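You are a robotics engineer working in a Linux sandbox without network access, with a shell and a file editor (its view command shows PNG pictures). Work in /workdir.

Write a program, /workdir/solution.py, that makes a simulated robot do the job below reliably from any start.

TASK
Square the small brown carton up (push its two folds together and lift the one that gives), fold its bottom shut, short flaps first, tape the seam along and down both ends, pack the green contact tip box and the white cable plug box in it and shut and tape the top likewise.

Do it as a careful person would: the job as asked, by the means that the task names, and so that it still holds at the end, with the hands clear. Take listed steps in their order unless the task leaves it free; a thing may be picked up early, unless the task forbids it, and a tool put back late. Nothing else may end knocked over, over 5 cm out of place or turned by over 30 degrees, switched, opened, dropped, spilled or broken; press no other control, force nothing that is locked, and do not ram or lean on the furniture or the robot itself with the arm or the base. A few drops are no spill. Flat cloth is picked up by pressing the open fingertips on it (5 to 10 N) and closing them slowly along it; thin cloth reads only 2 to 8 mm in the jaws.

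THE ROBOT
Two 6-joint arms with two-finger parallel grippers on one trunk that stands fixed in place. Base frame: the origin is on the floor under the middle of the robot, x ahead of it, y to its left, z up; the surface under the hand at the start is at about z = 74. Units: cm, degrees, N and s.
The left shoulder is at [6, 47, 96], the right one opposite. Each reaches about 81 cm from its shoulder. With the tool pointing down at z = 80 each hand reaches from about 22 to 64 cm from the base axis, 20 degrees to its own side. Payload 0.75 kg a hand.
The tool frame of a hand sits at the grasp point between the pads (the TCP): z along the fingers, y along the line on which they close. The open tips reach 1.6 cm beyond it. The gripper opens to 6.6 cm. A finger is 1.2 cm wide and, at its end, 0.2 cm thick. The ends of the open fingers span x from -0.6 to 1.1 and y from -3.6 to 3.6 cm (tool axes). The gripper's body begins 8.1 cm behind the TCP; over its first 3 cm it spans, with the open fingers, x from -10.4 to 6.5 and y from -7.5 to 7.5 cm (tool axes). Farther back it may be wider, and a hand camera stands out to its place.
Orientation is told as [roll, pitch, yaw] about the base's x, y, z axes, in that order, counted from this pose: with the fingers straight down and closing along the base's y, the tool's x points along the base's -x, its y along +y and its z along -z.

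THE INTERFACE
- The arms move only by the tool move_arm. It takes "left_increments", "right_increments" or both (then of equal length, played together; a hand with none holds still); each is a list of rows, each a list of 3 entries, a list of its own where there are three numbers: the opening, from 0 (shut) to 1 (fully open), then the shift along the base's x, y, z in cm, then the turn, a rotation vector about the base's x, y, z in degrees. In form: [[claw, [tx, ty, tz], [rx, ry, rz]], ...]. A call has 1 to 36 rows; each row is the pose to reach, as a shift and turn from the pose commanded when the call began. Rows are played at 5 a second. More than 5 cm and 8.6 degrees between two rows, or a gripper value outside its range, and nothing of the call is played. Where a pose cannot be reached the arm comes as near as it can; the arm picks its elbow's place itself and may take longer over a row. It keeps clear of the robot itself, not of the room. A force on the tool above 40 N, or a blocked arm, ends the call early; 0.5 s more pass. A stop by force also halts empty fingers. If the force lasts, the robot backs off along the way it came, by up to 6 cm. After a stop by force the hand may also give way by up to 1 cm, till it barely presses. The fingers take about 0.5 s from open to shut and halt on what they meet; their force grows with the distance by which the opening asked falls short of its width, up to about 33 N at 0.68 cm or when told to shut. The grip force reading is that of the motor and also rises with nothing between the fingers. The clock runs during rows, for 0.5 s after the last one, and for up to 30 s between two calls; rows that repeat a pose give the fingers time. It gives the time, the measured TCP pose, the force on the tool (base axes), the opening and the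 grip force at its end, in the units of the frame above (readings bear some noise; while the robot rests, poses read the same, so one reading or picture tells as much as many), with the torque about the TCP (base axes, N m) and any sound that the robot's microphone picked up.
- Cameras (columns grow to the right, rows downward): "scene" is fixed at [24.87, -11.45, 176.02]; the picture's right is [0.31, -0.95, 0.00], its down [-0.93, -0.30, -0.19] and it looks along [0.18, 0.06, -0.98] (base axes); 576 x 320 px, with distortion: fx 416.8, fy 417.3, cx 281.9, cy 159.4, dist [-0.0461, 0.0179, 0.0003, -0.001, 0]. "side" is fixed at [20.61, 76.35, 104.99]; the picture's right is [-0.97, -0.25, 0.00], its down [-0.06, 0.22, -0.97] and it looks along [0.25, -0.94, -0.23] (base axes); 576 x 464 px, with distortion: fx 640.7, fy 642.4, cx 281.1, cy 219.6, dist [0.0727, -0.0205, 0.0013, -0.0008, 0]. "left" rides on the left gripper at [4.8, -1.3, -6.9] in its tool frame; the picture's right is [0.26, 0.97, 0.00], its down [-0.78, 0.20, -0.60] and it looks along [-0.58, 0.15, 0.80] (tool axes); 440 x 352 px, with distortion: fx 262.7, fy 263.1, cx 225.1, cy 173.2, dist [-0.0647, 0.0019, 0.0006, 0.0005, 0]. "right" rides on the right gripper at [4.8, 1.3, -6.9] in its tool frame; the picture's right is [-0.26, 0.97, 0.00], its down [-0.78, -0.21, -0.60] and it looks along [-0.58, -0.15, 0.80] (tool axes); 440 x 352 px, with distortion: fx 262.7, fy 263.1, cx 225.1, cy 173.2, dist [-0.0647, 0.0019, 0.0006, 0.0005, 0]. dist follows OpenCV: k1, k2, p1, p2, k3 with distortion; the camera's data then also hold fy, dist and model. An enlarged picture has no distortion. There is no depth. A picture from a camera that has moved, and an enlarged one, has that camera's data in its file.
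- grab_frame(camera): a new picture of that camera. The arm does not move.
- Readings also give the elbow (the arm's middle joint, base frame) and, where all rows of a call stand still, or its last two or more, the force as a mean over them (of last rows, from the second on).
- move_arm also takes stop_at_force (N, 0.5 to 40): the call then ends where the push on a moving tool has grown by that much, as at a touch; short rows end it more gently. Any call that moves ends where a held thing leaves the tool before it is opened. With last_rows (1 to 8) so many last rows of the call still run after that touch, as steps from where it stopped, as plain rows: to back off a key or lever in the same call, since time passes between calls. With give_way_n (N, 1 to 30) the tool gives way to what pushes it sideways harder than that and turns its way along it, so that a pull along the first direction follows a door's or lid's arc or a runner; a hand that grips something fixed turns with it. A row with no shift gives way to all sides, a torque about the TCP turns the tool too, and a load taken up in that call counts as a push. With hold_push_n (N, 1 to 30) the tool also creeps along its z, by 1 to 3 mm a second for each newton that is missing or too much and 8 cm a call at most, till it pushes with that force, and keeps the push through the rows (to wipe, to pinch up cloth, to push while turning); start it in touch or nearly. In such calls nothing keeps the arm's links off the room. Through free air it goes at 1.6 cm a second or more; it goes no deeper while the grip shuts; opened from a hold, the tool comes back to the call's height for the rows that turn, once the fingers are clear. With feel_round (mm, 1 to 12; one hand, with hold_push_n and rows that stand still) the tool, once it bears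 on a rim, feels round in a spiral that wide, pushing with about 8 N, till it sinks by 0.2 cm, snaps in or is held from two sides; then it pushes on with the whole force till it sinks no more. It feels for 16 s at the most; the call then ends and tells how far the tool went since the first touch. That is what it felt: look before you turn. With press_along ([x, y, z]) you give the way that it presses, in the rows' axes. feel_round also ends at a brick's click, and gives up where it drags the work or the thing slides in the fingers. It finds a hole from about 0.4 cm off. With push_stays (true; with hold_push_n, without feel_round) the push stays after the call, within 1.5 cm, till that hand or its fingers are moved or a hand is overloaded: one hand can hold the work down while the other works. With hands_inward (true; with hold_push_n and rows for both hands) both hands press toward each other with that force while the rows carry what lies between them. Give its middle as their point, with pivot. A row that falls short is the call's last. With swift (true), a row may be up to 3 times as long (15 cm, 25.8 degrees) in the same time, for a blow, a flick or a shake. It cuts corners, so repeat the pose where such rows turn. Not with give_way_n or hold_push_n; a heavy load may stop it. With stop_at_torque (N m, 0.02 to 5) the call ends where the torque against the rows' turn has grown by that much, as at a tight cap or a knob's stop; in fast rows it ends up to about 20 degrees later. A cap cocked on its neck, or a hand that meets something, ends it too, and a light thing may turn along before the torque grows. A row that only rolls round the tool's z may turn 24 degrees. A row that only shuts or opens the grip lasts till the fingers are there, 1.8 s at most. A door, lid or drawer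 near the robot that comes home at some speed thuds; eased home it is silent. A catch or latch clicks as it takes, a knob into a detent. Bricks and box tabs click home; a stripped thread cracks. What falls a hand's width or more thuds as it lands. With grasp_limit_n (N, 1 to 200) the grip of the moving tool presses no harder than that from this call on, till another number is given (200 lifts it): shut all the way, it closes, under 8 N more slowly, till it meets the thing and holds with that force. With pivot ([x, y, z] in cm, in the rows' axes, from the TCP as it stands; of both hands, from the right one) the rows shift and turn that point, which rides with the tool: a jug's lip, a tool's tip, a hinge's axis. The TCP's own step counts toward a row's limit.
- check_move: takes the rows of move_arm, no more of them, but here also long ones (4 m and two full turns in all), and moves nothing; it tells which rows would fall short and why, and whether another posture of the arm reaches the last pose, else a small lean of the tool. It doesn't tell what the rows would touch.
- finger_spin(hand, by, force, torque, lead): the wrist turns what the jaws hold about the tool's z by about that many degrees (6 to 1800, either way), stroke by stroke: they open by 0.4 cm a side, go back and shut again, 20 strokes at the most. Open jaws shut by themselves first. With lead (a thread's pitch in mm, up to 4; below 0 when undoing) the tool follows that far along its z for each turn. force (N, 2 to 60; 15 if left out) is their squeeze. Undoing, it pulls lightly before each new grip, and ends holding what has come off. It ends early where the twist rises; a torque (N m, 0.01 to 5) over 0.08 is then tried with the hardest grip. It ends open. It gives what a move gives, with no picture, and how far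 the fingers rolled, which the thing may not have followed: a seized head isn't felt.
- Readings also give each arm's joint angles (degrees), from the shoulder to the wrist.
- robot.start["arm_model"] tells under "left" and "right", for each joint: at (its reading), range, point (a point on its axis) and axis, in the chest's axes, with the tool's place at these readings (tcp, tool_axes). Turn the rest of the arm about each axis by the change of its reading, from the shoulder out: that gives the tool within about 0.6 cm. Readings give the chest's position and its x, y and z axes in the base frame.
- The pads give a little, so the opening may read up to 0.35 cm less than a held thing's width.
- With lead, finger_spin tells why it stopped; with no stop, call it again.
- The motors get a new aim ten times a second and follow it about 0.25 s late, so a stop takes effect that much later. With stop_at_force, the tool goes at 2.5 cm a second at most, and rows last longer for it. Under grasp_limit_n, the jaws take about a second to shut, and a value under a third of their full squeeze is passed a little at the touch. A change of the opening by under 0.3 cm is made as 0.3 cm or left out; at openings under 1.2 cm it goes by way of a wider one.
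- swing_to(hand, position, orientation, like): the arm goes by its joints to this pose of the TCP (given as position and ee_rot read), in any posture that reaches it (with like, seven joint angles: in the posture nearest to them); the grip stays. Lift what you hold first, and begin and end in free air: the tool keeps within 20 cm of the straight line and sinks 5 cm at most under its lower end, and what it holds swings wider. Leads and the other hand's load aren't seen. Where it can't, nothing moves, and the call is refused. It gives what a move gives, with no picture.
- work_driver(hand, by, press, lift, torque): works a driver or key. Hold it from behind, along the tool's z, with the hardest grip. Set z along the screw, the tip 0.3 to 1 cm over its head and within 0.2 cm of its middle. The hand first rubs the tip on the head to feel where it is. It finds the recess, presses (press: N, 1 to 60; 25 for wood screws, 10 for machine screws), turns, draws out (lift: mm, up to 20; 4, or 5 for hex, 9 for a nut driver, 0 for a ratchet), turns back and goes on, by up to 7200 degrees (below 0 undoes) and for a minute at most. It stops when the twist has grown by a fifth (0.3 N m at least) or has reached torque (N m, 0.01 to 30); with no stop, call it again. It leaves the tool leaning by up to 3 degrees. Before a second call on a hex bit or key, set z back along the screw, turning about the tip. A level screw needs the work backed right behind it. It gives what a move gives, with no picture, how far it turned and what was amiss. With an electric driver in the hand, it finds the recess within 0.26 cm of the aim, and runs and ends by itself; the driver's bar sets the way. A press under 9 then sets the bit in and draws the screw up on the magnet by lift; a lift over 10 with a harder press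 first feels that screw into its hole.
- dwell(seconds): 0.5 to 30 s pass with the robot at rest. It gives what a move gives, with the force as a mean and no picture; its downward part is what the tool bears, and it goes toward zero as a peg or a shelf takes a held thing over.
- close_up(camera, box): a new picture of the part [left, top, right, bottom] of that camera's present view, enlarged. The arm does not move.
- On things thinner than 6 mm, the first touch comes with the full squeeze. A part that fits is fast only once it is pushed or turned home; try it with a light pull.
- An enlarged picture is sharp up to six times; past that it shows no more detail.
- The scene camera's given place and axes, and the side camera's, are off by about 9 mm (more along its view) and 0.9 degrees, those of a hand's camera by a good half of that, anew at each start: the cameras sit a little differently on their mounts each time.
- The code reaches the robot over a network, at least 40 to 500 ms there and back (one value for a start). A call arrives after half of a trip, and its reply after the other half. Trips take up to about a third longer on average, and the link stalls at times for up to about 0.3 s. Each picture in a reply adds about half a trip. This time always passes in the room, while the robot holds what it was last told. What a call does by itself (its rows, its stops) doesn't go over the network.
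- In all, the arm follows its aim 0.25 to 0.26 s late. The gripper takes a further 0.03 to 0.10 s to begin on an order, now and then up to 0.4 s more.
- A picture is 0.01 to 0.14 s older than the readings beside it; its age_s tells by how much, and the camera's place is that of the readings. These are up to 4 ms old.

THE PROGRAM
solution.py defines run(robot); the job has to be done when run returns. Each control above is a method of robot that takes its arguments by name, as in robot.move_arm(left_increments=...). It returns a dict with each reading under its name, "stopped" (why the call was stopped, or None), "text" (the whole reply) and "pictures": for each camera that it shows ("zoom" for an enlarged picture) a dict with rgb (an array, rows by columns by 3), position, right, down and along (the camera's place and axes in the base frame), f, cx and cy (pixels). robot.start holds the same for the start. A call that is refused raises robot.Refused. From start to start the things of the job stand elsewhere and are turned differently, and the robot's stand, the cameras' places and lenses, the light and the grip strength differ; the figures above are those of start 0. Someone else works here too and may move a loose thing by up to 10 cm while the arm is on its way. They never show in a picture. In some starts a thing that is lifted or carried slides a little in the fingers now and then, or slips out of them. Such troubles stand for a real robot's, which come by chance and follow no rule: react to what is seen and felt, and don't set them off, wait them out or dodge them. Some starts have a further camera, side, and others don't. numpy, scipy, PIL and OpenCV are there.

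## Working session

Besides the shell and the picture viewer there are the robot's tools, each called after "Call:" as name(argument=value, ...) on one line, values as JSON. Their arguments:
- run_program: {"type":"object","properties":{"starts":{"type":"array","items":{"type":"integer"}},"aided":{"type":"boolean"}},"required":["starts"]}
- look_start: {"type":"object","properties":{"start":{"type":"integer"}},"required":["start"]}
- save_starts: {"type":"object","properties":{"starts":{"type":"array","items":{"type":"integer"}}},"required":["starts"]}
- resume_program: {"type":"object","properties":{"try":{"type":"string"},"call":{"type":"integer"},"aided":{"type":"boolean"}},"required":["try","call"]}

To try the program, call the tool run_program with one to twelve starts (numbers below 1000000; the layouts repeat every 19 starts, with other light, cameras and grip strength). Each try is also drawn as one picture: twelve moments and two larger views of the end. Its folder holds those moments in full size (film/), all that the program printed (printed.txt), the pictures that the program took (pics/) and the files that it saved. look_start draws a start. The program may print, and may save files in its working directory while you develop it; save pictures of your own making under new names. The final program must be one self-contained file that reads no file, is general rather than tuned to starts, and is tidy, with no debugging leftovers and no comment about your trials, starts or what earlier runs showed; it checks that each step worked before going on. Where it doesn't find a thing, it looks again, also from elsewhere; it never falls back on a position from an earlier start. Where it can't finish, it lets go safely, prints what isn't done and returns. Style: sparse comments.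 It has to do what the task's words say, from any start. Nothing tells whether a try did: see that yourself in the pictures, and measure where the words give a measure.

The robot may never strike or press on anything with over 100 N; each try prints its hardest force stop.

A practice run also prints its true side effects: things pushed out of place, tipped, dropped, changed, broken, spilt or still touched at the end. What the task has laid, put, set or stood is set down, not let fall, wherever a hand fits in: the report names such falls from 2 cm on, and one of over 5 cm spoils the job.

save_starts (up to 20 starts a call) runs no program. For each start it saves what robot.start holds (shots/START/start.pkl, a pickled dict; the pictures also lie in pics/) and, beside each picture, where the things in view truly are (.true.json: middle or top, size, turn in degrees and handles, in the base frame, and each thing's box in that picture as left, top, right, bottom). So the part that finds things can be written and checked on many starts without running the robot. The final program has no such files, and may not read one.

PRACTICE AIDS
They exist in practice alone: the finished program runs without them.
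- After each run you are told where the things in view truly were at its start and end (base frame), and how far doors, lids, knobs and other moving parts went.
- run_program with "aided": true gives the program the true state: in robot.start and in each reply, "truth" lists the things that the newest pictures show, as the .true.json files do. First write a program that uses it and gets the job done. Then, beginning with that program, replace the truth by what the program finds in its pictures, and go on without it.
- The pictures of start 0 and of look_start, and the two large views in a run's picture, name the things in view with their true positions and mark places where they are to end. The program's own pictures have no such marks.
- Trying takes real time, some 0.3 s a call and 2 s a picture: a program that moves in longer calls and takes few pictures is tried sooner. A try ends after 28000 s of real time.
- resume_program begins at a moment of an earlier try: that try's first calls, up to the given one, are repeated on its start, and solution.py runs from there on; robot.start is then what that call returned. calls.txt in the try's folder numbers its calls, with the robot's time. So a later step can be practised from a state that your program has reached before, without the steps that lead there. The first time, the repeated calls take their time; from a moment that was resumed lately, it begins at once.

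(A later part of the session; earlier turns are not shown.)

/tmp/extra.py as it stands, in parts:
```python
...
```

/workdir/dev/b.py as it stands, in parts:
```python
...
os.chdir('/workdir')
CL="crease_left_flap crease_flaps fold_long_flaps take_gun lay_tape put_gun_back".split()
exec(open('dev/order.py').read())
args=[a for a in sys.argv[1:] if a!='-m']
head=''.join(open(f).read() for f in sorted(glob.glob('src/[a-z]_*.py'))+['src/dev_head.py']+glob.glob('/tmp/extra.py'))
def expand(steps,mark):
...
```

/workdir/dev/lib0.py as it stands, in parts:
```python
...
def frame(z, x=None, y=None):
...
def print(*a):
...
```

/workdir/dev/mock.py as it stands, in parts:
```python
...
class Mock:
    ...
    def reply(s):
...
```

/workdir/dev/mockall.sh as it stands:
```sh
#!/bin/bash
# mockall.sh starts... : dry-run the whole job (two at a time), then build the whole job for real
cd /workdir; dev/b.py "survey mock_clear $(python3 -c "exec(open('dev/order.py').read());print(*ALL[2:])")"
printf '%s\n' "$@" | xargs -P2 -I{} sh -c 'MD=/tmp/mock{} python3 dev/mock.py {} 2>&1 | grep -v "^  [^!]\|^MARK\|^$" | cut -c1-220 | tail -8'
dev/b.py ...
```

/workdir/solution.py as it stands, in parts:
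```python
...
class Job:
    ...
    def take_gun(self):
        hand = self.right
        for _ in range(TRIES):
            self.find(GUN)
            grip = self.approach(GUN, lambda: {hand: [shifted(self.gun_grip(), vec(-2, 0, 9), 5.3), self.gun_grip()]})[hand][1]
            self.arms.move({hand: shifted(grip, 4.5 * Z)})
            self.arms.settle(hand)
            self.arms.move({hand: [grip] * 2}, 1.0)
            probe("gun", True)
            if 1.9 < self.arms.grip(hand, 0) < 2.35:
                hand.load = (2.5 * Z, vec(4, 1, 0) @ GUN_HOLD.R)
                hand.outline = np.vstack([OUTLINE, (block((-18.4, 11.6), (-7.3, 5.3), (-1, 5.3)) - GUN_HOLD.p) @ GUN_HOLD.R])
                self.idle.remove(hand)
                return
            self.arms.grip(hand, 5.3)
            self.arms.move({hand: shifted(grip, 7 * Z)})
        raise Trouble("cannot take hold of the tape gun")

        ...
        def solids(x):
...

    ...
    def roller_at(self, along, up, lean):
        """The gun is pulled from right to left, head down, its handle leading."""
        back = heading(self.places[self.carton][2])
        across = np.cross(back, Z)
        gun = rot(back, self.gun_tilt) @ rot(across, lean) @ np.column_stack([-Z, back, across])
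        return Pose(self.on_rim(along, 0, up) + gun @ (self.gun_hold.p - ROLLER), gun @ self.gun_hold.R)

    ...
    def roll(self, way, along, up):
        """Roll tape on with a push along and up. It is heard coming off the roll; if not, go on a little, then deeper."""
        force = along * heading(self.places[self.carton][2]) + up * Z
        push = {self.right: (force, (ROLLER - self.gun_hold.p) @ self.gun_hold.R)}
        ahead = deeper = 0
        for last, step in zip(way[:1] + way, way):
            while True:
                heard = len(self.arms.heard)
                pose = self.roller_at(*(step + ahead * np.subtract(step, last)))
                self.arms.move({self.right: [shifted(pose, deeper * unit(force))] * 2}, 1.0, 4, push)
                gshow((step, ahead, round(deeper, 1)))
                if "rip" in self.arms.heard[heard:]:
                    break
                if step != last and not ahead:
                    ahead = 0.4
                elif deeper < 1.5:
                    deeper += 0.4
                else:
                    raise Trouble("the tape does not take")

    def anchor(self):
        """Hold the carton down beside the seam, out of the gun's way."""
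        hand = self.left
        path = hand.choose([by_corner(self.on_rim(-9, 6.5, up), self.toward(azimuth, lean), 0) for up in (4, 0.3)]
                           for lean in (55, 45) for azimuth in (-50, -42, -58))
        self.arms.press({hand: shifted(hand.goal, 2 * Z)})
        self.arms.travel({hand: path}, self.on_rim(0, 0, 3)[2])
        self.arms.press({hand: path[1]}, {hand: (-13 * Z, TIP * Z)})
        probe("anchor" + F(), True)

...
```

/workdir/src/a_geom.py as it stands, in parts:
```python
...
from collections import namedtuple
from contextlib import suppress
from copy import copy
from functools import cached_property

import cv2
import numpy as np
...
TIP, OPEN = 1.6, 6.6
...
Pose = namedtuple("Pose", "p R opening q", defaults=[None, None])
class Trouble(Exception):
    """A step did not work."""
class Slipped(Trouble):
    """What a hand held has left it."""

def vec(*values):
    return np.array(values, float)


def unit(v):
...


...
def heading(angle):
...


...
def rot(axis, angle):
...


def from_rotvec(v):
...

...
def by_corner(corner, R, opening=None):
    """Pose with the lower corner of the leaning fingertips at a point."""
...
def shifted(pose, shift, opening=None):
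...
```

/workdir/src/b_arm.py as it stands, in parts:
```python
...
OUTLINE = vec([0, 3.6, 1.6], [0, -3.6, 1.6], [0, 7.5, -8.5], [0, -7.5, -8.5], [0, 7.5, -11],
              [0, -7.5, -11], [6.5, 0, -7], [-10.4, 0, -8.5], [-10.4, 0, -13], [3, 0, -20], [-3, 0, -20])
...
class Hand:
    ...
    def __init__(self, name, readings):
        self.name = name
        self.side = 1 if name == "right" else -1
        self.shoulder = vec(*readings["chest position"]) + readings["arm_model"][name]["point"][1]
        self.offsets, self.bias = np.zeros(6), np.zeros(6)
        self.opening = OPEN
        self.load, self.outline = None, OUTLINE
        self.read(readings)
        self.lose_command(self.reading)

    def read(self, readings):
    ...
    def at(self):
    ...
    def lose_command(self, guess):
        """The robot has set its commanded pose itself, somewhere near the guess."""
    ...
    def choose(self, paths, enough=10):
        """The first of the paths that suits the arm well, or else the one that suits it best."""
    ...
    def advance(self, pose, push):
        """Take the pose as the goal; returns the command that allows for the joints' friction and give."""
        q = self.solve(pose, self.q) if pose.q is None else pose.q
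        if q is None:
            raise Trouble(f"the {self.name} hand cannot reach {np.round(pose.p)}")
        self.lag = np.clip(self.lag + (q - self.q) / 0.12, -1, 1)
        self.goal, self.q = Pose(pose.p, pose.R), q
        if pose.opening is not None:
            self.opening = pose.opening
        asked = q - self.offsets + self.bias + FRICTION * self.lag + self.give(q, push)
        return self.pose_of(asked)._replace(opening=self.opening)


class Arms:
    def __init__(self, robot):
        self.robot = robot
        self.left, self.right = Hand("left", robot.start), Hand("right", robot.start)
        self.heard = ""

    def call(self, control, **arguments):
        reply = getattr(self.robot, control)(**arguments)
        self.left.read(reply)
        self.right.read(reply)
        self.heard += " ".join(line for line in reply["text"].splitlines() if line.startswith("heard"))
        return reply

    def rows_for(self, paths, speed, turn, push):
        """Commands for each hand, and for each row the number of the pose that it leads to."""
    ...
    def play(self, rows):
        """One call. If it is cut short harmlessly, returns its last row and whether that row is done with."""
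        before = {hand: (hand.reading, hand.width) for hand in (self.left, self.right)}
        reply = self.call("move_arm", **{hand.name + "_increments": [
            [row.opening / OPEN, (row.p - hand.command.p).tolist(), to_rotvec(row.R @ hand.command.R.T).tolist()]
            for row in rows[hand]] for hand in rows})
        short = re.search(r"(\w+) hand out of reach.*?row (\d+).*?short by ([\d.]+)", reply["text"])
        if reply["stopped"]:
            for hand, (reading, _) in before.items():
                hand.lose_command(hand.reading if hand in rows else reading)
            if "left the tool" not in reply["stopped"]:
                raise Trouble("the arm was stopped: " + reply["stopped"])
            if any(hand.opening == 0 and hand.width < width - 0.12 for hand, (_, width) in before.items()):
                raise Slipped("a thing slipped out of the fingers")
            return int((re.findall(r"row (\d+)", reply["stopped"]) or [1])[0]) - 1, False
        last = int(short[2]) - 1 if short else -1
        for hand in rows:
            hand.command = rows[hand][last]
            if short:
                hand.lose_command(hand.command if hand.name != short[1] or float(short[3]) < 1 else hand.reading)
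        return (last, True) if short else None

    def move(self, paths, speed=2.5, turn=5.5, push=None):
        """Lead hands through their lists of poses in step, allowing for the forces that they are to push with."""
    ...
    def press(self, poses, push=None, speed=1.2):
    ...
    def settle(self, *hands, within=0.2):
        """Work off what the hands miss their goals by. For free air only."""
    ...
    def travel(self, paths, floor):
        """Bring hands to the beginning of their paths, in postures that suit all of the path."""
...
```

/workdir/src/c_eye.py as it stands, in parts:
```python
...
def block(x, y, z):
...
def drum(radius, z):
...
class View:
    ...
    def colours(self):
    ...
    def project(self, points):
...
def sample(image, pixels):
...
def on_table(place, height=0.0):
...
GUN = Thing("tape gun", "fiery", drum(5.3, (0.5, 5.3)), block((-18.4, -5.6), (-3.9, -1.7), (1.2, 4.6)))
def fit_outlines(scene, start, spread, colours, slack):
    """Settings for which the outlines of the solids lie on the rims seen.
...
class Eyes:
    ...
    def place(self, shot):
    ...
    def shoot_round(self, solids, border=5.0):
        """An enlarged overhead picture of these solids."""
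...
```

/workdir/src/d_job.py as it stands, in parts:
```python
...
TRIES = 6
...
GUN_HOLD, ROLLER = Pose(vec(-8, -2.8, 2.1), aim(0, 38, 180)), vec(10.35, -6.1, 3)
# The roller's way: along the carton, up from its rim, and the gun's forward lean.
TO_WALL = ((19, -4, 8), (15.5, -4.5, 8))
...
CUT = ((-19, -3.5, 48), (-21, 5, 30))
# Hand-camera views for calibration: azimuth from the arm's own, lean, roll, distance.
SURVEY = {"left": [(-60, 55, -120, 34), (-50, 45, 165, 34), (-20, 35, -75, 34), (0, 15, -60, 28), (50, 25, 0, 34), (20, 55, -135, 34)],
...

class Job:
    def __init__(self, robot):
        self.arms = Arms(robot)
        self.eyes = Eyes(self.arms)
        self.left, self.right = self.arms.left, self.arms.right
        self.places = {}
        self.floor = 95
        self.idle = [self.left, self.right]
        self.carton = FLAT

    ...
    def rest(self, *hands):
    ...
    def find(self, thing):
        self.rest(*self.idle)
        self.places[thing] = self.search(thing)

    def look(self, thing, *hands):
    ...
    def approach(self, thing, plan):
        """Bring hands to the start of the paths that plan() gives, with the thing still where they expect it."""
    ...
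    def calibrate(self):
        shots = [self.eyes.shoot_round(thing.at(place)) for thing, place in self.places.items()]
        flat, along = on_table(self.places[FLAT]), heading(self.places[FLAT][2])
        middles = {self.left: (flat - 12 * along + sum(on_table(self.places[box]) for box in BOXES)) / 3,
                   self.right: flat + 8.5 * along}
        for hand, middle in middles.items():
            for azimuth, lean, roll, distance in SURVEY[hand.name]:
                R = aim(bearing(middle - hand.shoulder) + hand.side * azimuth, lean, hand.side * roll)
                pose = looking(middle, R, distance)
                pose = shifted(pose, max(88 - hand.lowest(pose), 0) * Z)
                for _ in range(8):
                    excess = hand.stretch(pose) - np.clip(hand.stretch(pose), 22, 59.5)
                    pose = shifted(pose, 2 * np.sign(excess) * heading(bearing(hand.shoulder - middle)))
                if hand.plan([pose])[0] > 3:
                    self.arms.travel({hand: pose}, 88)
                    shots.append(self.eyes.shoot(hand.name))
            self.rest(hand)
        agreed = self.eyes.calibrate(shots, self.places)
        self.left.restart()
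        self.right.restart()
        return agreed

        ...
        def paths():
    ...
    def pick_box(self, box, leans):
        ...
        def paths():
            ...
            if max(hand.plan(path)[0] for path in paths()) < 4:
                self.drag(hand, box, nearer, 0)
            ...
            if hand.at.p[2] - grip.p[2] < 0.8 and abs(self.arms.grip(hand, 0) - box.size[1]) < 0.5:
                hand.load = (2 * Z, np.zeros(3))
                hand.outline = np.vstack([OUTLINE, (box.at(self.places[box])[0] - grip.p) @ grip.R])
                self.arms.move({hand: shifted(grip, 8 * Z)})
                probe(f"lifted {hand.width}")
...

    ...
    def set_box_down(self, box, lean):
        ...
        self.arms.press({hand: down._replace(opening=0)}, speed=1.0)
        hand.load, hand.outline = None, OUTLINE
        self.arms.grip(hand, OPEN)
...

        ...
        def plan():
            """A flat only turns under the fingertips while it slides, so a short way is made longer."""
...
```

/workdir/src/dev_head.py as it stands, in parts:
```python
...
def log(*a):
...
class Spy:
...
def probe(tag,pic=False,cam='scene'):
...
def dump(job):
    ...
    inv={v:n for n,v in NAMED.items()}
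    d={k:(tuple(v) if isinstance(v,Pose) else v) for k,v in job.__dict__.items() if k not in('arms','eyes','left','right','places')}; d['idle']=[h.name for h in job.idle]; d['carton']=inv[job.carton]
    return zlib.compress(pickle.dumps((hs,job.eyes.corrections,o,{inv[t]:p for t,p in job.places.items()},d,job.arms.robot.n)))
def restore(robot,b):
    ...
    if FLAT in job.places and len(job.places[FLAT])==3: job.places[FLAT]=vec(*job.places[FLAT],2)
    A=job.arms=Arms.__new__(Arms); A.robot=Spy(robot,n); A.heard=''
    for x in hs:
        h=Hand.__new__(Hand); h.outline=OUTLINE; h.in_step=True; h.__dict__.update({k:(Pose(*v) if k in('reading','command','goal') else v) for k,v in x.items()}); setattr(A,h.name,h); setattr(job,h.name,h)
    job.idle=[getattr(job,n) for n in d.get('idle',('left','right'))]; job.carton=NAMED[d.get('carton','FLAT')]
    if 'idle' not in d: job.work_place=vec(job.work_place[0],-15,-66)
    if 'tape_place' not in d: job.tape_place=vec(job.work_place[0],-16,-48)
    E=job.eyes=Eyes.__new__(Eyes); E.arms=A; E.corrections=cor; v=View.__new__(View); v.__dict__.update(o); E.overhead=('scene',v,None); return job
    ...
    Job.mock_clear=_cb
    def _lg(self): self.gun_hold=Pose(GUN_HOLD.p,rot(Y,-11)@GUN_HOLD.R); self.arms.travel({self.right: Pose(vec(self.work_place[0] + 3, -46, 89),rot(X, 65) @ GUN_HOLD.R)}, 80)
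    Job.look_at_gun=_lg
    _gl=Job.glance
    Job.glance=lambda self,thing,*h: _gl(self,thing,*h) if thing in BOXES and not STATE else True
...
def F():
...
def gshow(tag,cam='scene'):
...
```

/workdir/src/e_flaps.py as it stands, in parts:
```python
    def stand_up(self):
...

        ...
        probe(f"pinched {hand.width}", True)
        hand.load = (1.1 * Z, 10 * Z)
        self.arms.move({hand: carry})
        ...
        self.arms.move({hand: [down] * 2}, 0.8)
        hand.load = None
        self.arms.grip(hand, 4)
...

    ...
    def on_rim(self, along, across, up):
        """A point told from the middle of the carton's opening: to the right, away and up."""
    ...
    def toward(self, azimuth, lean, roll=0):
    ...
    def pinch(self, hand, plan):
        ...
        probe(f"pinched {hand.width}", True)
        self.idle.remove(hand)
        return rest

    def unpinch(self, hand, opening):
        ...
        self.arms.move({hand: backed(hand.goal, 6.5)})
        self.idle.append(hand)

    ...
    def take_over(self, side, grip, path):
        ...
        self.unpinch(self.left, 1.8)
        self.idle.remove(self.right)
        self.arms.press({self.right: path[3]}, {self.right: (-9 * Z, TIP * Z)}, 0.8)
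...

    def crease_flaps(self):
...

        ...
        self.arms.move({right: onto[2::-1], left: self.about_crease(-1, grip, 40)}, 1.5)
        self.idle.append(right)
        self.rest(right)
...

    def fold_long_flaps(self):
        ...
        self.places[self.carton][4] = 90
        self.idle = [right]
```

```bash
cd /workdir && rm /tmp/extra.py && python3 - <<'E'
import re
def sub(f,a,b,n=1):
    s=open(f).read(); assert s.count(a)>=1,(f,a); open(f,'w').write(s.replace(a,b) if n==0 else s.replace(a,b,n))
f='src/b_arm.py'
sub(f,"""        self.opening = OPEN
        self.load, self.outline = None, OUTLINE
        self.read(readings)
        self.lose_command(self.reading)
""","""        self.opening, self.push, self.interrupted = OPEN, None, None
        self.free()
        self.read(readings)
        self.lose_command(self.reading)

    def take(self, weight, centre, solid=OUTLINE):
        \"\"\"Allow from now on for a thing in the fingers, told in the tool's frame.\"\"\"
        self.busy, self.load, self.outline = True, (weight * Z, centre), np.vstack([OUTLINE, solid])

    def free(self):
        self.busy, self.load, self.outline = False, None, OUTLINE
""")
sub(f,"self.goal, self.q = Pose(pose.p, pose.R), q\n","self.goal, self.q, self.push, self.interrupted = Pose(pose.p, pose.R), q, push, None\n")
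sub(f,"""            for hand, (reading, _) in before.items():
                hand.lose_command(hand.reading if hand in rows else reading)
            if "left the tool" not in reply["stopped"]:
                raise Trouble("the arm was stopped: " + reply["stopped"])
            if any(hand.opening == 0 and hand.width < width - 0.12 for hand, (_, width) in before.items()):
                raise Slipped("a thing slipped out of the fingers")
""","""            for hand, (reading, _) in before.items():
                if hand not in rows and hand.busy:
                    hand.interrupted = hand.goal
                hand.lose_command(hand.reading if hand in rows else reading)
            for hand, (_, width) in before.items():
                if hand.opening == 0 and hand.width < width / 2 - 0.02:
                    hand.free()
                    raise Slipped("a thing slipped out of the fingers")
            if "left the tool" not in reply["stopped"]:
                raise Trouble("the arm was stopped: " + reply["stopped"])
""")
sub(f,"""        for _ in range(8):
            rows, numbers = self.rows_for(paths, speed, turn, push or {})
""","""        push = dict(push or {})
        for _ in range(8):
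            for hand in (self.left, self.right):
                # A stop of one arm also takes the other's push away.
                if hand.interrupted and hand not in paths:
                    paths[hand], push[hand] = [hand.interrupted], hand.push
            rows, numbers = self.rows_for(paths, speed, turn, push)
""")
sub(f,"""        self.heard = ""
""","""        self.rips = 0
""")
sub(f,"""        self.heard += " ".join(line for line in reply["text"].splitlines() if line.startswith("heard"))
""","""        self.rips += sum(line.count("rip") for line in reply["text"].splitlines() if line.startswith("heard"))
""")
f='src/d_job.py'
sub(f,"        self.idle = [self.left, self.right]\n","")
sub(f,"self.rest(*self.idle)","self.rest(*(hand for hand in (self.left, self.right) if not hand.busy))")
sub(f,"""                hand.load = (2 * Z, np.zeros(3))
                hand.outline = np.vstack([OUTLINE, (box.at(self.places[box])[0] - grip.p) @ grip.R])
""","""                hand.take(2, np.zeros(3), (box.at(self.places[box])[0] - grip.p) @ grip.R)
""")
sub(f,"hand.load, hand.outline = None, OUTLINE","hand.free()")
s=open(f).read()
a=s.index("# The roller's way"); b=s.index("# Hand-camera views")
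s=s[:a]+"""GUN_HEAD = (GUN.solids[0], np.vstack([drum(1.2, (-2.4, 2.3)) + ROLLER, block((3,), (-3,), (0.6, 5.3))]))
# The roller's way: along the carton, up from its rim, the gun's forward lean; then its push along and up, where it lays tape.
TAPE_WAY = ((19, -4, 8, 0, 0), (15.5, -4.5, 8, 0, 0),
            *((13.5, up, 8, -6, 1) for up in (-4.5, -2.7, -0.9)),
            (13.9, 2.3, 10, 0, 0), (11.2, 2.5, 14, 0, 0),
            *((along, 1.6, max(17, 5 - 4.3 * along), -2, -7) for along in range(11, -12, -2)),
            (-14.2, 1.4, 56, 0, 0), (-14.2, -0.6, 56, 0, 0),
            *((-13.5, up, 56, 6, -1) for up in (-0.6, -2.3, -4.1)),
            (-19, -3.5, 48, 0, 0), (-21, 5, 30, 0, 0))
"""+s[b:]
open(f,'w').write(s)
f='src/e_flaps.py'
sub(f,"hand.load = (1.1 * Z, 10 * Z)","hand.take(1.1, 10 * Z)")
sub(f,"hand.load = None","hand.free()")
sub(f,"self.idle.remove(hand)","hand.busy = True")
sub(f,"self.idle.append(hand)","hand.free()")
sub(f,"self.idle.remove(self.right)","self.right.busy = True")
sub(f,"self.idle.append(right)","right.free()")
sub(f,"        self.idle = [right]\n","        left.busy, right.busy = True, False\n")
sub('src/g_pack.py',"hand.load, hand.outline = None, OUTLINE","hand.free()")
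f='src/dev_head.py'
sub(f,"; d['idle']=[h.name for h in job.idle]","")
sub(f,"A.heard=''","A.rips=0")
sub(f,"h.in_step=True;","h.in_step=True; h.push=h.interrupted=None;")
sub(f,"    job.idle=[getattr(job,n) for n in d.get('idle',('left','right'))]; job.carton","""    if 'idle' in d:
        for h in (job.left,job.right): h.busy=h.name not in d['idle']
        if job.left.busy and job.left.opening>6: job.left.push=(-9*Z,TIP*Z)
        del job.idle
    job.carton""")
sub(f,"    if 'idle' not in d: job.work_place=vec(job.work_place[0],-15,-66)\n","")
s=open(f).read()
a=s.index("    def _lg(self)"); b=s.index("    _gl=Job.glance")
s=s[:a]+"""    def _sg(self): self.gun_hold=held(11,0,0); return True
    Job.see_hold=_sg
    Job.bare_steps=lambda self:set()
    _call=Arms.call
    def _call2(self,c,**k): self.rips+=1; return _call(self,c,**k)
    Arms.call=_call2
"""+s[b:]
s=s.replace("(Pose(*v) if k in('reading','command','goal') else v)","(Pose(*v) if k in('reading','command','goal','interrupted') and v else v)")
open(f,'w').write(s)
for f in ('dev/order.py','dev/b.py'): sub(f,"take_gun lay_tape put_gun_back","tape")
E
cat > src/f_tape.py <<'E'

    # ------------------------------------------------------------ taping

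    def gun_grip(self, place):
        turn = rot(Z, place[2])
        return Pose(on_table(place) + turn @ self.gun_hold.p, turn @ GUN_HOLD.R, 5.3)

    def take_gun(self):
        hand, self.gun_hold = self.right, held(9, 0, 0)

        def path():
            grip = self.gun_grip(self.places[GUN])
            return {hand: [shifted(grip, vec(-2, 0, 9), 5.3), grip]}

        grip = self.approach(GUN, path)[hand][1]
        self.arms.move({hand: shifted(grip, 4.5 * Z)})
        self.arms.settle(hand)
        self.arms.move({hand: [grip] * 2}, 1.0)
        probe("gun", True)
        if not 1.9 < self.arms.grip(hand, 0) < 2.35:
            self.arms.grip(hand, 5.3)
            self.arms.move({hand: shifted(grip, 7 * Z)})
            raise Trouble("cannot take hold of the tape gun")
        hand.take(2.5, vec(4, 1, 0) @ GUN_HOLD.R, (block((-18.4, 11.6), (-7.3, 5.3), (-1, 5.3)) - GUN_HOLD.p) @ GUN_HOLD.R)
        if self.gun_home is None:
            self.gun_home = self.places[GUN]

    def put_gun_back(self):
        hand, grip = self.right, self.gun_grip(self.gun_home)
        if hand.at.p[1] > -55:
            self.arms.travel({hand: self.hanging()}, self.on_rim(0, 0, 4)[2])
        self.arms.travel({hand: [shifted(grip, 4 * Z), grip]}, 78)
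        self.arms.settle(hand)
        self.arms.press({hand: shifted(grip, -0.2 * Z)}, speed=0.8)
        hand.free()
        self.arms.grip(hand, 5.3)
        self.arms.move({hand: shifted(grip, 7 * Z)})
        self.places[GUN] = self.gun_home

    def roller_at(self, step, off=0.0):
        """The gun is pulled from right to left, head down, its handle leading."""
        along, up, lean = step[:3]
        back = heading(self.places[self.carton][2])
        across = np.cross(back, Z)
        gun = rot(back, self.gun_tilt) @ rot(across, lean) @ np.column_stack([-Z, back, across])
        roller = self.on_rim(along, 0, up) - (off * unit(self.roller_push(step)) if any(step[3:]) else 0)
        return Pose(roller + gun @ (self.gun_hold.p - ROLLER), gun @ self.gun_hold.R)

    def roller_push(self, step):
        return step[3] * heading(self.places[self.carton][2]) + step[4] * Z

    def hanging(self):
        """Here the gun can turn between lying and hanging, low over the table and clear of the carton."""
        return Pose(vec(self.work_place[0] + 7, -60, 100), self.roller_at(TAPE_WAY[0]).R)

    def tilt_gun(self):
        """Tilt the gun sideways no more than the wrist needs."""
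        for self.gun_tilt in (3, 6, 9, 12):
            path = [self.hanging(), *map(self.roller_at, TAPE_WAY)]
            if self.right.plan(path)[0] > 5:
                break
        log("  tilt", self.gun_tilt, self.right.plan(path)[0])
        return path

    def see_hold(self):
        """Find from overhead how the gun has drooped and slid in the fingers."""
        def head(x):
            return [tool.p + (corners - held(*x).p) @ held(*x).R @ tool.R.T for corners in GUN_HEAD]

        tool, usual = self.right.at, vec(9, 0, 0)
        view = self.eyes.place(self.eyes.shoot_round(head(usual), 8))
        x, unsure, fitting = fit_outlines(lambda x: ([view], [head(x)]), usual, vec(6, 1, 2), ["orange"], 3)
        log("  hold", x, unsure, fitting)
        pickle.dump(({'zoom': {k: v for k, v in view.__dict__.items() if k != 'colours'}}, tuple(tool), self.arms.robot.truth, self.places[self.carton]), open(f'gun_{self.arms.robot.n}.pkl', 'wb'))  # dev
        if fitting > 0.5 and unsure[0] < 0.7 and unsure[2] < 0.8 and abs(x[2]) < 2.5:
            self.gun_hold = held(*x)
            return True
        return False

    def bring_gun(self):
        self.arms.travel({self.right: self.tilt_gun()}, 79)
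        for step in ((21, -2, -20), (20, -2, -8), (19, -3, 5)):
            pose = shifted(self.roller_at(step), 4 * heading(self.places[self.carton][2] - 90))
            if self.right.plan([self.right.goal, pose])[0] > 3:
                self.arms.move({self.right: [pose] * 2})
                if self.see_hold():
                    self.tilt_gun()
                    self.arms.move({self.right: self.roller_at(TAPE_WAY[0])})
                    self.arms.settle(self.right)
                    return
        raise Trouble("the tape gun does not sit well in the hand")

    def anchor(self):
        """Hold the carton down beside the seam, out of the gun's way."""
        hand = self.left
        path = hand.choose([by_corner(self.on_rim(-9, 6.5, up), self.toward(azimuth, lean), 0) for up in (4, 0.3)]
                           for lean in (55, 45) for azimuth in (-50, -42, -58))
        self.arms.press({hand: shifted(hand.goal, 2 * Z)})
        self.arms.travel({hand: path}, self.on_rim(0, 0, 3)[2])
        self.arms.press({hand: path[1]}, {hand: (-13 * Z, TIP * Z)})
        hand.busy = True
        probe("anchor" + F(), True)

    def roll(self, steps, bare):
        """Roll tape on. It is heard coming off the roll; if not, go on a little, then press deeper."""
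        push = {self.right: (self.roller_push(steps[0]), (ROLLER - self.gun_hold.p) @ self.gun_hold.R)}
        ahead = deeper = 0
        due = self.arms.rips
        for last, step in zip(steps[:1] + steps, steps):
            due = max(due + 1, self.arms.rips)
            while True:
                self.arms.move({self.right: [self.roller_at(step + ahead * np.subtract(step, last), -deeper)] * 2}, 1.0, 4, push)
                gshow((step[:2], ahead, round(deeper, 1)))
                if self.arms.rips >= due:
                    bare.remove(step)
                    break
                if step != last and not ahead:
                    ahead = 0.4
                elif deeper < 1.5:
                    deeper += 0.4
                elif last in bare and last != step:
                    raise Trouble("the tape does not take")
                else:
                    due, deeper = self.arms.rips, 0.8
                    break

    def lay_tape(self, bare):
        """Pass along the seam, pressing where it is bare. The left hand makes way once the tape holds the flaps."""
        self.bring_gun()
        passed = []
        try:
            for (left_half, pressing, *_), steps in groupby(TAPE_WAY, lambda step: (step[0] < 2, step in bare, *step[3:])):
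                steps = list(steps)
                if not self.left.busy or left_half and self.left.opening:
                    self.anchor()
                passed += steps
                if pressing:
                    self.roll(steps, bare)
                else:
                    self.arms.move({self.right: [self.roller_at(step, 2.5) for step in steps]}, 1.0, 4)
                    gshow(steps[-1][:2])
        except Trouble:
            here = min(range(len(passed)), key=lambda i: np.linalg.norm(self.roller_at(passed[i]).p - self.right.at.p))
            self.arms.move({self.right: [self.roller_at(step, 3) for step in passed[here::-1]]}, 1.5)
            raise
        self.arms.press({self.left: shifted(self.left.goal, 4 * Z)})
        self.left.free()
        self.floor = self.on_rim(0, 0, 4)[2]
        self.rest(self.left)

    def bare_steps(self):
        """The steps along the top where no tape is to be seen."""
        self.look(self.carton)
        view = self.eyes.place(self.eyes.shoot_round(self.carton.at(self.places[self.carton])))
        bare = set()
        for step in TAPE_WAY:
            if step[4] < -2:
                patch = vec(*[[self.on_rim(step[0] + along, across, 0) for along in (-0.3, 0, 0.3)] for across in np.arange(-3, 3.1, 0.2)])
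                log("  seen", step[0], sample(view.colours.orange.astype(np.float32), view.project(patch)).mean())
                if sample(view.colours.orange.astype(np.float32), view.project(patch)).mean() < 0.25:
                    bare.add(step)
        return bare

    def tape(self):
        bare, passes = {step for step in TAPE_WAY if any(step[3:])}, 0
        self.gun_home, self.gun_tilt = None, 3
        self.look(self.carton)
        self.find(GUN)
        for _ in range(TRIES):
            with carrying_on():
                if not self.right.busy:
                    self.take_gun()
                if bare:
                    self.lay_tape(bare)
                    passes += 1
            if self.right.busy:
                with carrying_on():
                    self.put_gun_back()
            if self.right.busy:
                continue
            self.find(GUN)
            if not self.left.busy:
                bare = {step for step in bare if passes < 2 and step[4] > -2} | self.bare_steps()
                if not bare and (np.abs(self.places[GUN] - self.gun_home) < vec(2, 2, 12)).all():
                    return
        raise Trouble("the seam is not taped all along" if bare else "the tape gun is not back in its place")
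E
python3 - <<'E'
def sub(f,a,b,n=1):
    s=open(f).read(); assert s.count(a)>=1,(f,a); open(f,'w').write(s.replace(a,b) if n==0 else s.replace(a,b,n))
sub('/workdir/src/a_geom.py',"from contextlib import suppress\n","from contextlib import contextmanager, suppress\n")
sub('/workdir/src/a_geom.py',"from functools import cached_property\n","from functools import cached_property\nfrom itertools import groupby\n")
sub('/workdir/src/a_geom.py','''def vec(''','''@contextmanager
def carrying_on():
    """For a step that is tried again if it does not work."""
    try:
        yield
    except Trouble as trouble:
        print(f"Trying again: {trouble}.")
        log("  RETRY", trouble, '>'.join(f.name for f in traceback.extract_tb(trouble.__traceback__)[1:]))


def vec(''')
sub('/workdir/src/d_job.py','''class Job:''','''def held(droop, twist, slide):
    """The tool in the frame of a gun that has moved in the fingers."""
    return Pose(GUN_HOLD.p + slide * X, from_rotvec((0, droop, twist)).T @ GUN_HOLD.R)


class Job:''')
E
cat dev/mock.py | head -80; time dev/mockall.sh 0 1 4 7 11 16
```

```text
"""mock.py start : dry run of solution.py on ideal arms with a flat-shaded static world"""
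import sys,os,pickle,json,glob
MD=os.environ.get('MD','/tmp/mock'); os.makedirs(MD,exist_ok=True); os.chdir(MD); open('log.txt','w')
exec(open('/workdir/dev/env.py').read())
class Mock:
    class Refused(Exception): pass
    def __init__(s,st):
        s.start=pickle.load(open(f'/workdir/shots/{st}/start.pkl','rb')); s.T=tr(st); s.n=0
        s.h={n:Hand(n,s.start) for n in('left','right')}; s.p={n:h.reading for n,h in s.h.items()}; s.w={n:6.6 for n in s.h}; s.q={n:h.motors for n,h in s.h.items()}
        s.start['truth']=list(s.T.values()); s.rows=0; s.tip=1; s.held={}; s.gun=0; s.trace=[]
        s.mount={n:(s.p[n].R.T@View(s.start['pictures'][n]).axes,(View(s.start['pictures'][n]).position-s.p[n].p)@s.p[n].R) for n in s.h}
        s.world=[(c,(205,170,125)) for c in FLAT.at(flat(s.T))]+[(t.at([*s.T[t.name]['centre'][:2],s.T[t.name]['yaw']])[0],c) for t,c in((GREEN_BOX,(60,160,90)),(WHITE_BOX,(235,235,235)))]
        g=s.T.get('red tape gun') or {'centre':[52,-55,77],'yaw':5}; c=vec(*g['centre'])+rot(Z,g['yaw'])@vec(3.45,1.07,0)
        s.world+=[(k,(200,50,50)) for k in GUN.at([c[0],c[1],g['yaw']])]
        E=[27,38,25,36,25,32,27,26,28,33,26,18,27,25,34,26,20,31,27][st%19]; s.back=[(block((x,x+(E-5)/3),(y,y+20),(74,)),(90,90,90)) for x in 5+np.arange(3)*(E-5)/3 for y in range(-100,60,20)]
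        for n,t in s.T.items():
            if n.startswith('folded') and 'size' in t: s.back.append((block(*[(-k/2,k/2) for k in t['size'][:2]],(0,))@rot(Z,t['yaw']).T+vec(*t['centre'][:2],76),(230,110,40)))
    def reply(s):
        r={'stopped':None,'text':'heard: rip' if s.gun else '','pictures':{}}
        for n,h in s.h.items():
            r[n+'_position']=s.p[n].p; r[n+'_ee_rot']=Rotation.from_matrix(s.p[n].R@DOWN.T).as_euler('xyz',degrees=True)
            r[n+'_joint angles']=np.insert(s.q[n],2,0); r[n+'_grip_width']=s.w[n]; r[n+'_ft_force']=np.zeros(3); r[n+'_moment']=np.zeros(3); r[n+'_finger_force']=0
        return r
    def move_arm(s,**k):
        for n,h in s.h.items():
            rows=k.get(n+'_increments')
            if not rows: continue
            assert 1<=len(rows)<=36; last=p0=s.p[n]; s.rows+=len(rows)
            for c,t,r in rows:
                P=Pose(p0.p+t,from_rotvec(r)@p0.R); assert steps_between(last,P,5,8.6)==1 and 0<=c<=1.0001; q=h.solve(P,s.q[n]); s.q[n]=s.q[n] if q is None else q
                if q is None or (q<LIMITS[:,0]).any() or (q>LIMITS[:,1]).any(): open('log.txt','a').write(f'MOCK {n} bad pose {P.p} q {q}\n')
                last=P
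            s.p[n]=last; s.w[n]=c*6.6
            for i,t in((6,GREEN_BOX),(7,WHITE_BOX)):
                sol,col=s.world[i]
                if c==0 and i not in s.held and s.w[n]==0 and getattr(s,'tip',None) is not None and len(rows)<8 and np.linalg.norm(p0.p-sol.mean(0)-(TIP+t.size[2]/2)*Z)<5.5 and abs(p0.p[2]+TIP*p0.R[2,2]-sol[:,2].max())<1.2: s.world[i]=(sol+(last.p-p0.p)*vec(1,1,0),col)
                elif s.held.get(i,(None,))[0]==n:
                    s.world[i]=(s.held[i][1]@last.R.T+last.p,col)
                    if c*6.6>t.size[1]: del s.held[i]
                    else: s.w[n]=t.size[1]-.2
                elif c==0 and np.linalg.norm(sol.mean(0)-last.p)<2.5: s.held[i]=(n,(sol-last.p)@last.R); s.w[n]=t.size[1]-.2
            if s.w[n]==0 and n=='right' and np.linalg.norm(s.world[-1][0].mean(0)-last.p)<6: s.gun=1
            if c>.5 and n=='right': s.gun=0
            if s.gun and n=='right': s.w[n]=2.17
            if s.w[n]==0: s.w[n]=0.26
        return s.reply()
    def swing_to(s,hand,position,orientation,like):
        s.p[hand]=Pose(vec(*position),Rotation.from_euler('xyz',orientation,degrees=True).as_matrix()@DOWN); s.q[hand]=s.h[hand].solve(s.p[hand],np.delete(like,2)); return s.reply()
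    def dwell(s,**k): return s.reply()
    def pic(s,cam,box=None):
        p=dict(s.start['pictures'][cam])
        if cam in s.h:
            A=s.p[cam].R@s.mount[cam][0]; p.update(right=A[:,0],down=A[:,1],along=A[:,2],position=s.p[cam].p+s.p[cam].R@s.mount[cam][1])
        if box is not None:
            k=min(576/(box[2]-box[0]),320/(box[3]-box[1])); p.update(f=p['f']*k,fy=None,dist=None,cx=288+(p['cx']-(box[0]+box[2])/2)*k,cy=160+(p['cy']-(box[1]+box[3])/2)*k)
        v=View(p); im=np.zeros_like(p['rgb']); im[:]=(85,120,165)
        im=cv2.resize(im,None,fx=4,fy=4)
        for sol,c in s.back+s.world: cv2.fillConvexPoly(im,cv2.convexHull((((v.project(sol)+.5)*4-.5)*16).astype(np.int32)),c,cv2.LINE_8,4)
        p['rgb']=cv2.resize(im,v.size,interpolation=cv2.INTER_AREA); return p
    def grab_frame(s,camera): return {'pictures':{camera:s.pic(camera)},'text':'','truth':list(s.T.values())}
    def close_up(s,camera,box): return {'pictures':{'zoom':s.pic(camera,box)},'text':'','truth':list(s.T.values())}
if __name__=='__main__':
    for st in sys.argv[1:]:
        G={'MOCK':True,'__name__':'solution'}; exec(open('/workdir/solution.py').read(),G); m=Mock(int(st))
        G['STATE']=G['PLANS'][0][1]
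        if G.get('STATE'):
            j=G['restore'](m,G['base64'].b64decode(G['STATE']))
            for i,t in ((6,'GREEN_BOX'),(7,'WHITE_BOX')): m.world[i]=(G[t].at(j.places[G[t]])[0],m.world[i][1])
            for h in (j.left,j.right): m.p[h.name]=h.command; m.q[h.name]=h.motors
            m.gun=j.right.load is not None
        G['run'](m); open('log.txt','a').write(f'== {st} rows {m.rows}\n')
    print(open('log.txt').read())
{'name': 'green contact tip box', 'centre': [46.7, 13.8, 75.7], 'size': [10.0, 5.0, 3.5], 'yaw': 57.0, 'tilt': 0, 'foot_top_z': [74.0, 77.5]}
{'name': 'white cable plug box', 'centre': [58.4, 14.1, 76.2], 'size': [12.5, 5.5, 4.5], 'yaw': 93.0, 'tilt': 0, 'foot_top_z': [74.0, 78.5]}
== 1 rows 4057
{'name': 'green contact tip box', 'centre': [40.8, 17.8, 75.7], 'size': [10.0, 5.0, 3.5], 'yaw': 77.0, 'tilt': 0, 'foot_top_z': [74.0, 77.5], 'box': [173, 33, 271, 119]}
{'name': 'white cable plug box', 'centre': [56.5, 21.0, 76.2], 'size': [12.5, 5.5, 4.5], 'yaw': -20.0, 'tilt': 0, 'foot_top_z': [74.0, 78.5], 'box': [176, 142, 256, 229]}
== 0 rows 4131
{'name': 'green contact tip box', 'centre': [38.2, 9.6, 75.7], 'size': [10.0, 5.0, 3.5], 'yaw': 139.0, 'tilt': 0, 'foot_top_z': [74.0, 77.5]}
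{'name': 'white cable plug box', 'centre': [54.9, 1.2, 76.2], 'size': [12.5, 5.5, 4.5], 'yaw': -30.0, 'tilt': 0, 'foot_top_z': [74.0, 78.5]}
== 4 rows 4094
{'name': 'green contact tip box', 'centre': [42.8, 25.3, 75.7], 'size': [10.0, 5.0, 3.5], 'yaw': 3.0, 'tilt': 0, 'foot_top_z': [74.0, 77.5]}
{'name': 'white cable plug box', 'centre': [55.4, 13.8, 76.2], 'size': [12.5, 5.5, 4.5], 'yaw': 111.0, 'tilt': 0, 'foot_top_z': [74.0, 78.5]}
== 7 rows 4112
{'name': 'green contact tip box', 'centre': [37.4, 21.5, 75.7], 'size': [10.0, 5.0, 3.5], 'yaw': 102.0, 'tilt': 0, 'foot_top_z': [74.0, 77.5], 'box': [177, 11, 266, 65]}
{'name': 'white cable plug box', 'centre': [49.2, 14.2, 76.2], 'size': [12.5, 5.5, 4.5], 'yaw': -141.0, 'tilt': 0, 'foot_top_z': [74.0, 78.5], 'box': [98, 56, 187, 159]}
== 11 rows 4129
{'name': 'green contact tip box', 'centre': [30.8, 4.5, 75.7], 'size': [10.0, 5.0, 3.5], 'yaw': -165.0, 'tilt': 0, 'foot_top_z': [74.0, 77.5]}
{'name': 'white cable plug box', 'centre': [47.7, 4.1, 76.2], 'size': [12.5, 5.5, 4.5], 'yaw': -125.0, 'tilt': 0, 'foot_top_z': [74.0, 78.5]}
== 16 rows 4111
real	0m48.963s
user	1m31.477s
sys	0m0.888s
```

```bash
cd /workdir; sed -n '/MARK clear_boxes/,$p' runs/092_start3/log.txt | cut -c1-190 | head -70
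```

```text
MARK clear_boxes 98
  see 101 flat  2 [ 54.3 -16.7 -91.    1.4] [0.4 0.1 0. ]
   105 drag l[-0.44 -0.07 -0.16] r[ 0.2  -0.38  0.07] 
  see 107 flat  1 [ 49.3  -8.7 -90.2   1.1] [ 0.3  0.2 -0.2]
  see 111 flat  3 [ 49.3  -8.7 -90.3   2.4] [ 0.3  0.2 -0.3]
   117 2  F l[-6. 14. 10.] r[ -5. -11.   2.] l[-0.02 -0.32  0.03] r[ 0.05  0.59 -0.  ] W2.0 c:[49.2, -8.0, 74.2] y-91.0 t0
   119 2  F l[-6. 16.  9.] r[ -8. -14.   2.] l[ 0.09 -0.28  0.09] r[0.21 0.13 0.09] W2.0 c:[49.4, -7.9, 74.3] y-91.0 t1
   121 8  F l[-4. 15. 10.] r[  5. -10.  -3.] l[ 0.2  -0.23  0.14] r[ 0.21  0.14 -0.17] W2.0 c:[49.3, -7.8, 74.7] y-91.0 t2
   123 18  F l[-4. 15. 11.] r[  0. -13.  -2.] l[ 0.28 -0.16  0.14] r[ 0.13 -0.24 -0.39] W2.0 c:[49.3, -7.8, 75.5] y-91.0 t6
   125 32  F l[-1. 10. 12.] r[ -1. -10.  -0.] l[ 0.25 -0.13  0.04] r[ 0.13  0.03 -0.19] W31.3 c:[49.3, -7.9, 74.2] y-91.0 t0
   127 55  F l[8. 0. 6.] r[ -4. -11.   6.] l[0.23 0.03 0.18] r[ 0.17  0.06 -0.  ] W54.8 c:[49.3, -7.8, 74.4] y-91.0 t1
   129 74  F l[ 1.  7. 15.] r[-4. -9.  9.] l[0.33 0.23 0.3 ] r[0.2  0.   0.15] W73.8 c:[49.3, -7.5, 74.5] y-91.0 t2
   132 free l[-0.21  0.28 -1.06] r[-0.02  0.02 -0.31] W17.4 c:[49.2, -7.5, 74.2] y-91.0 t0
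  see 134 flat  2 [ 49.5  -7.2 -91.3  17.2] [ 0.3  0.3 -0.3]
  see 138 flat  3 [ 49.5  -7.2 -91.2  17.3] [ 0.3  0.3 -0.2]
   143 22  F l[-4. 11. 14.] r[ 1. -1. -4.] l[ 0.11 -0.16  0.09] r[-0.6   1.4  -0.36] W25.5 c:[49.2, -6.4, 74.2] y-92.0 t0
   145 41  F l[10. -2.  6.] r[ 1. -2. -4.] l[ 0.07 -0.17  0.1 ] r[-0.52  1.18 -0.76] W40.8 c:[49.2, -6.4, 74.4] y-92.0 t1
   147 60  F l[5. 2. 7.] r[ 1. -6. -2.] l[ 0.16 -0.02  0.24] r[-0.22  0.23 -0.84] W52.7 c:[49.3, -6.3, 75.0] y-92.0 t3
   149 78  F l[-3.  9. 17.] r[ -6. -11.   5.] l[0.21 0.27 0.26] r[ 0.34 -0.55 -0.86] W68.6 c:[49.3, -6.0, 74.8] y-92.0 t2
   151 97  F l[-2.  8. 15.] r[-4. -4. 19.] l[0.26 0.36 0.25] r[-0.03  0.69 -0.22] W99.4 c:[49.4, -6.0, 74.5] y-92.0 t2
  >> 152 stopped in row 1 (right hand): the held thing left the tool; the commanded pose is now the measured one
  >> 153 stopped in row 3 (right hand): the held thing left the tool; the commanded pose is now the measured one
   156 over F l[ 6. -1. -3.] r[-6. -6.  5.] l[ 0.05 -0.17  0.5 ] r[ 0.   -0.76 -1.74] W48.5 c:[49.2, 7.9, 74.2] y-90.0 t0 leftB:2
   158 over F l[ 6. -1. -4.] r[-6. -7.  3.] l[ 0.08 -0.18  0.58] r[ 0.11 -0.66 -1.13] W44.5 c:[47.8, 11.8, 74.2] y-86.0 t0 leftB:2
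   160 over F l[ 5. -2. -4.] r[-6. -8.  4.] l[ 0.02 -0.17  0.54] r[ 0.11 -0.5  -0.68] W38.6 c:[46.8, 14.9, 74.2] y-84.0 t0 leftB:2
   162 over F l[ 3. -1. -4.] r[-7. -8.  3.] l[ 0.04 -0.17  0.62] r[-0.15 -0.71 -1.6 ] W28.5 c:[47.0, 17.5, 74.2] y-86.0 t0
   167 free l[ 0.19 -0.1   0.59] r[0.37 0.03 0.79] W28.9 c:[46.9, 17.5, 74.2] y-86.0 t0
  see 169 flat  2 None near [ 50.  -6. -91.  88.] 
  see 174 flat  2 [ 48.    8.4 -85.7  83.3] [ 1.1 -9.1  0.3]
  see 178 flat  3 [ 48.1   7.4 -85.8  86.9] [  1.2 -10.1   0.2]
   185 92  F l[-1.  1. 22.] r[-8. -5.  1.] l[ 0.69 -0.47  1.16] r[-1.18 -0.14 -4.57] W2.0 c:[47.2, 15.8, 74.2] y-85.0 t0
   187 93  F l[-1.  2. 22.] r[-8. -6. -0.] l[ 0.71 -0.48  1.17] r[-1.15 -0.09 -4.56] W2.0 c:[47.2, 15.8, 74.2] y-85.0 t0
   189 94  F l[-2.  2. 23.] r[-7. -6. -1.] l[ 0.71 -0.48  1.17] r[-1.16 -0.05 -4.56] W2.0 c:[47.2, 15.8, 74.2] y-85.0 t0
   191 96  F l[-2.  1. 23.] r[-7. -5.  0.] l[ 0.78 -0.5   1.21] r[-1.28  0.01 -4.61] W2.0 c:[47.2, 15.8, 74.2] y-85.0 t0
   193 97  F l[-1.  2. 24.] r[-8. -5.  0.] l[ 0.75 -0.49  1.13] r[-1.27 -0.09 -4.6 ] W2.0 c:[47.2, 15.8, 74.2] y-85.0 t0
   196 over F l[-1. -1. -4.] r[-7. -7. -0.] l[-0.39  0.14 -0.59] r[-0.71 -0.73 -4.72] W2.0 c:[47.0, 16.2, 74.2] y-85.0 t0
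   198 over F l[-0. -0. -4.] r[-9. -7.  0.] l[-0.41  0.13 -0.57] r[-0.52 -0.6  -3.48] W2.0 c:[47.0, 16.2, 74.2] y-85.0 t0
   200 over F l[-0. -0. -3.] r[-10.  -7.   1.] l[-0.36  0.22 -0.55] r[-0.46 -0.57 -3.1 ] W2.0 c:[47.0, 16.2, 74.2] y-85.0 t0
   202 over F l[ 0.  0. -2.] r[-9. -8.  1.] l[-0.33  0.22 -0.49] r[-0.8  -0.82 -4.17] W2.0 c:[47.0, 16.2, 74.2] y-85.0 t0
   207 free l[-0.46  0.21 -0.62] r[-0.14 -0.14 -1.11] W2.0 c:[47.0, 16.2, 74.2] y-85.0 t0
  see 209 flat  2 [ 48.1   9.1 -84.3  78.5] 
FAILED the right hand cannot reach [ 50. -10.  97.] @ square_up>bend_over>approach>_travel2>travel
```

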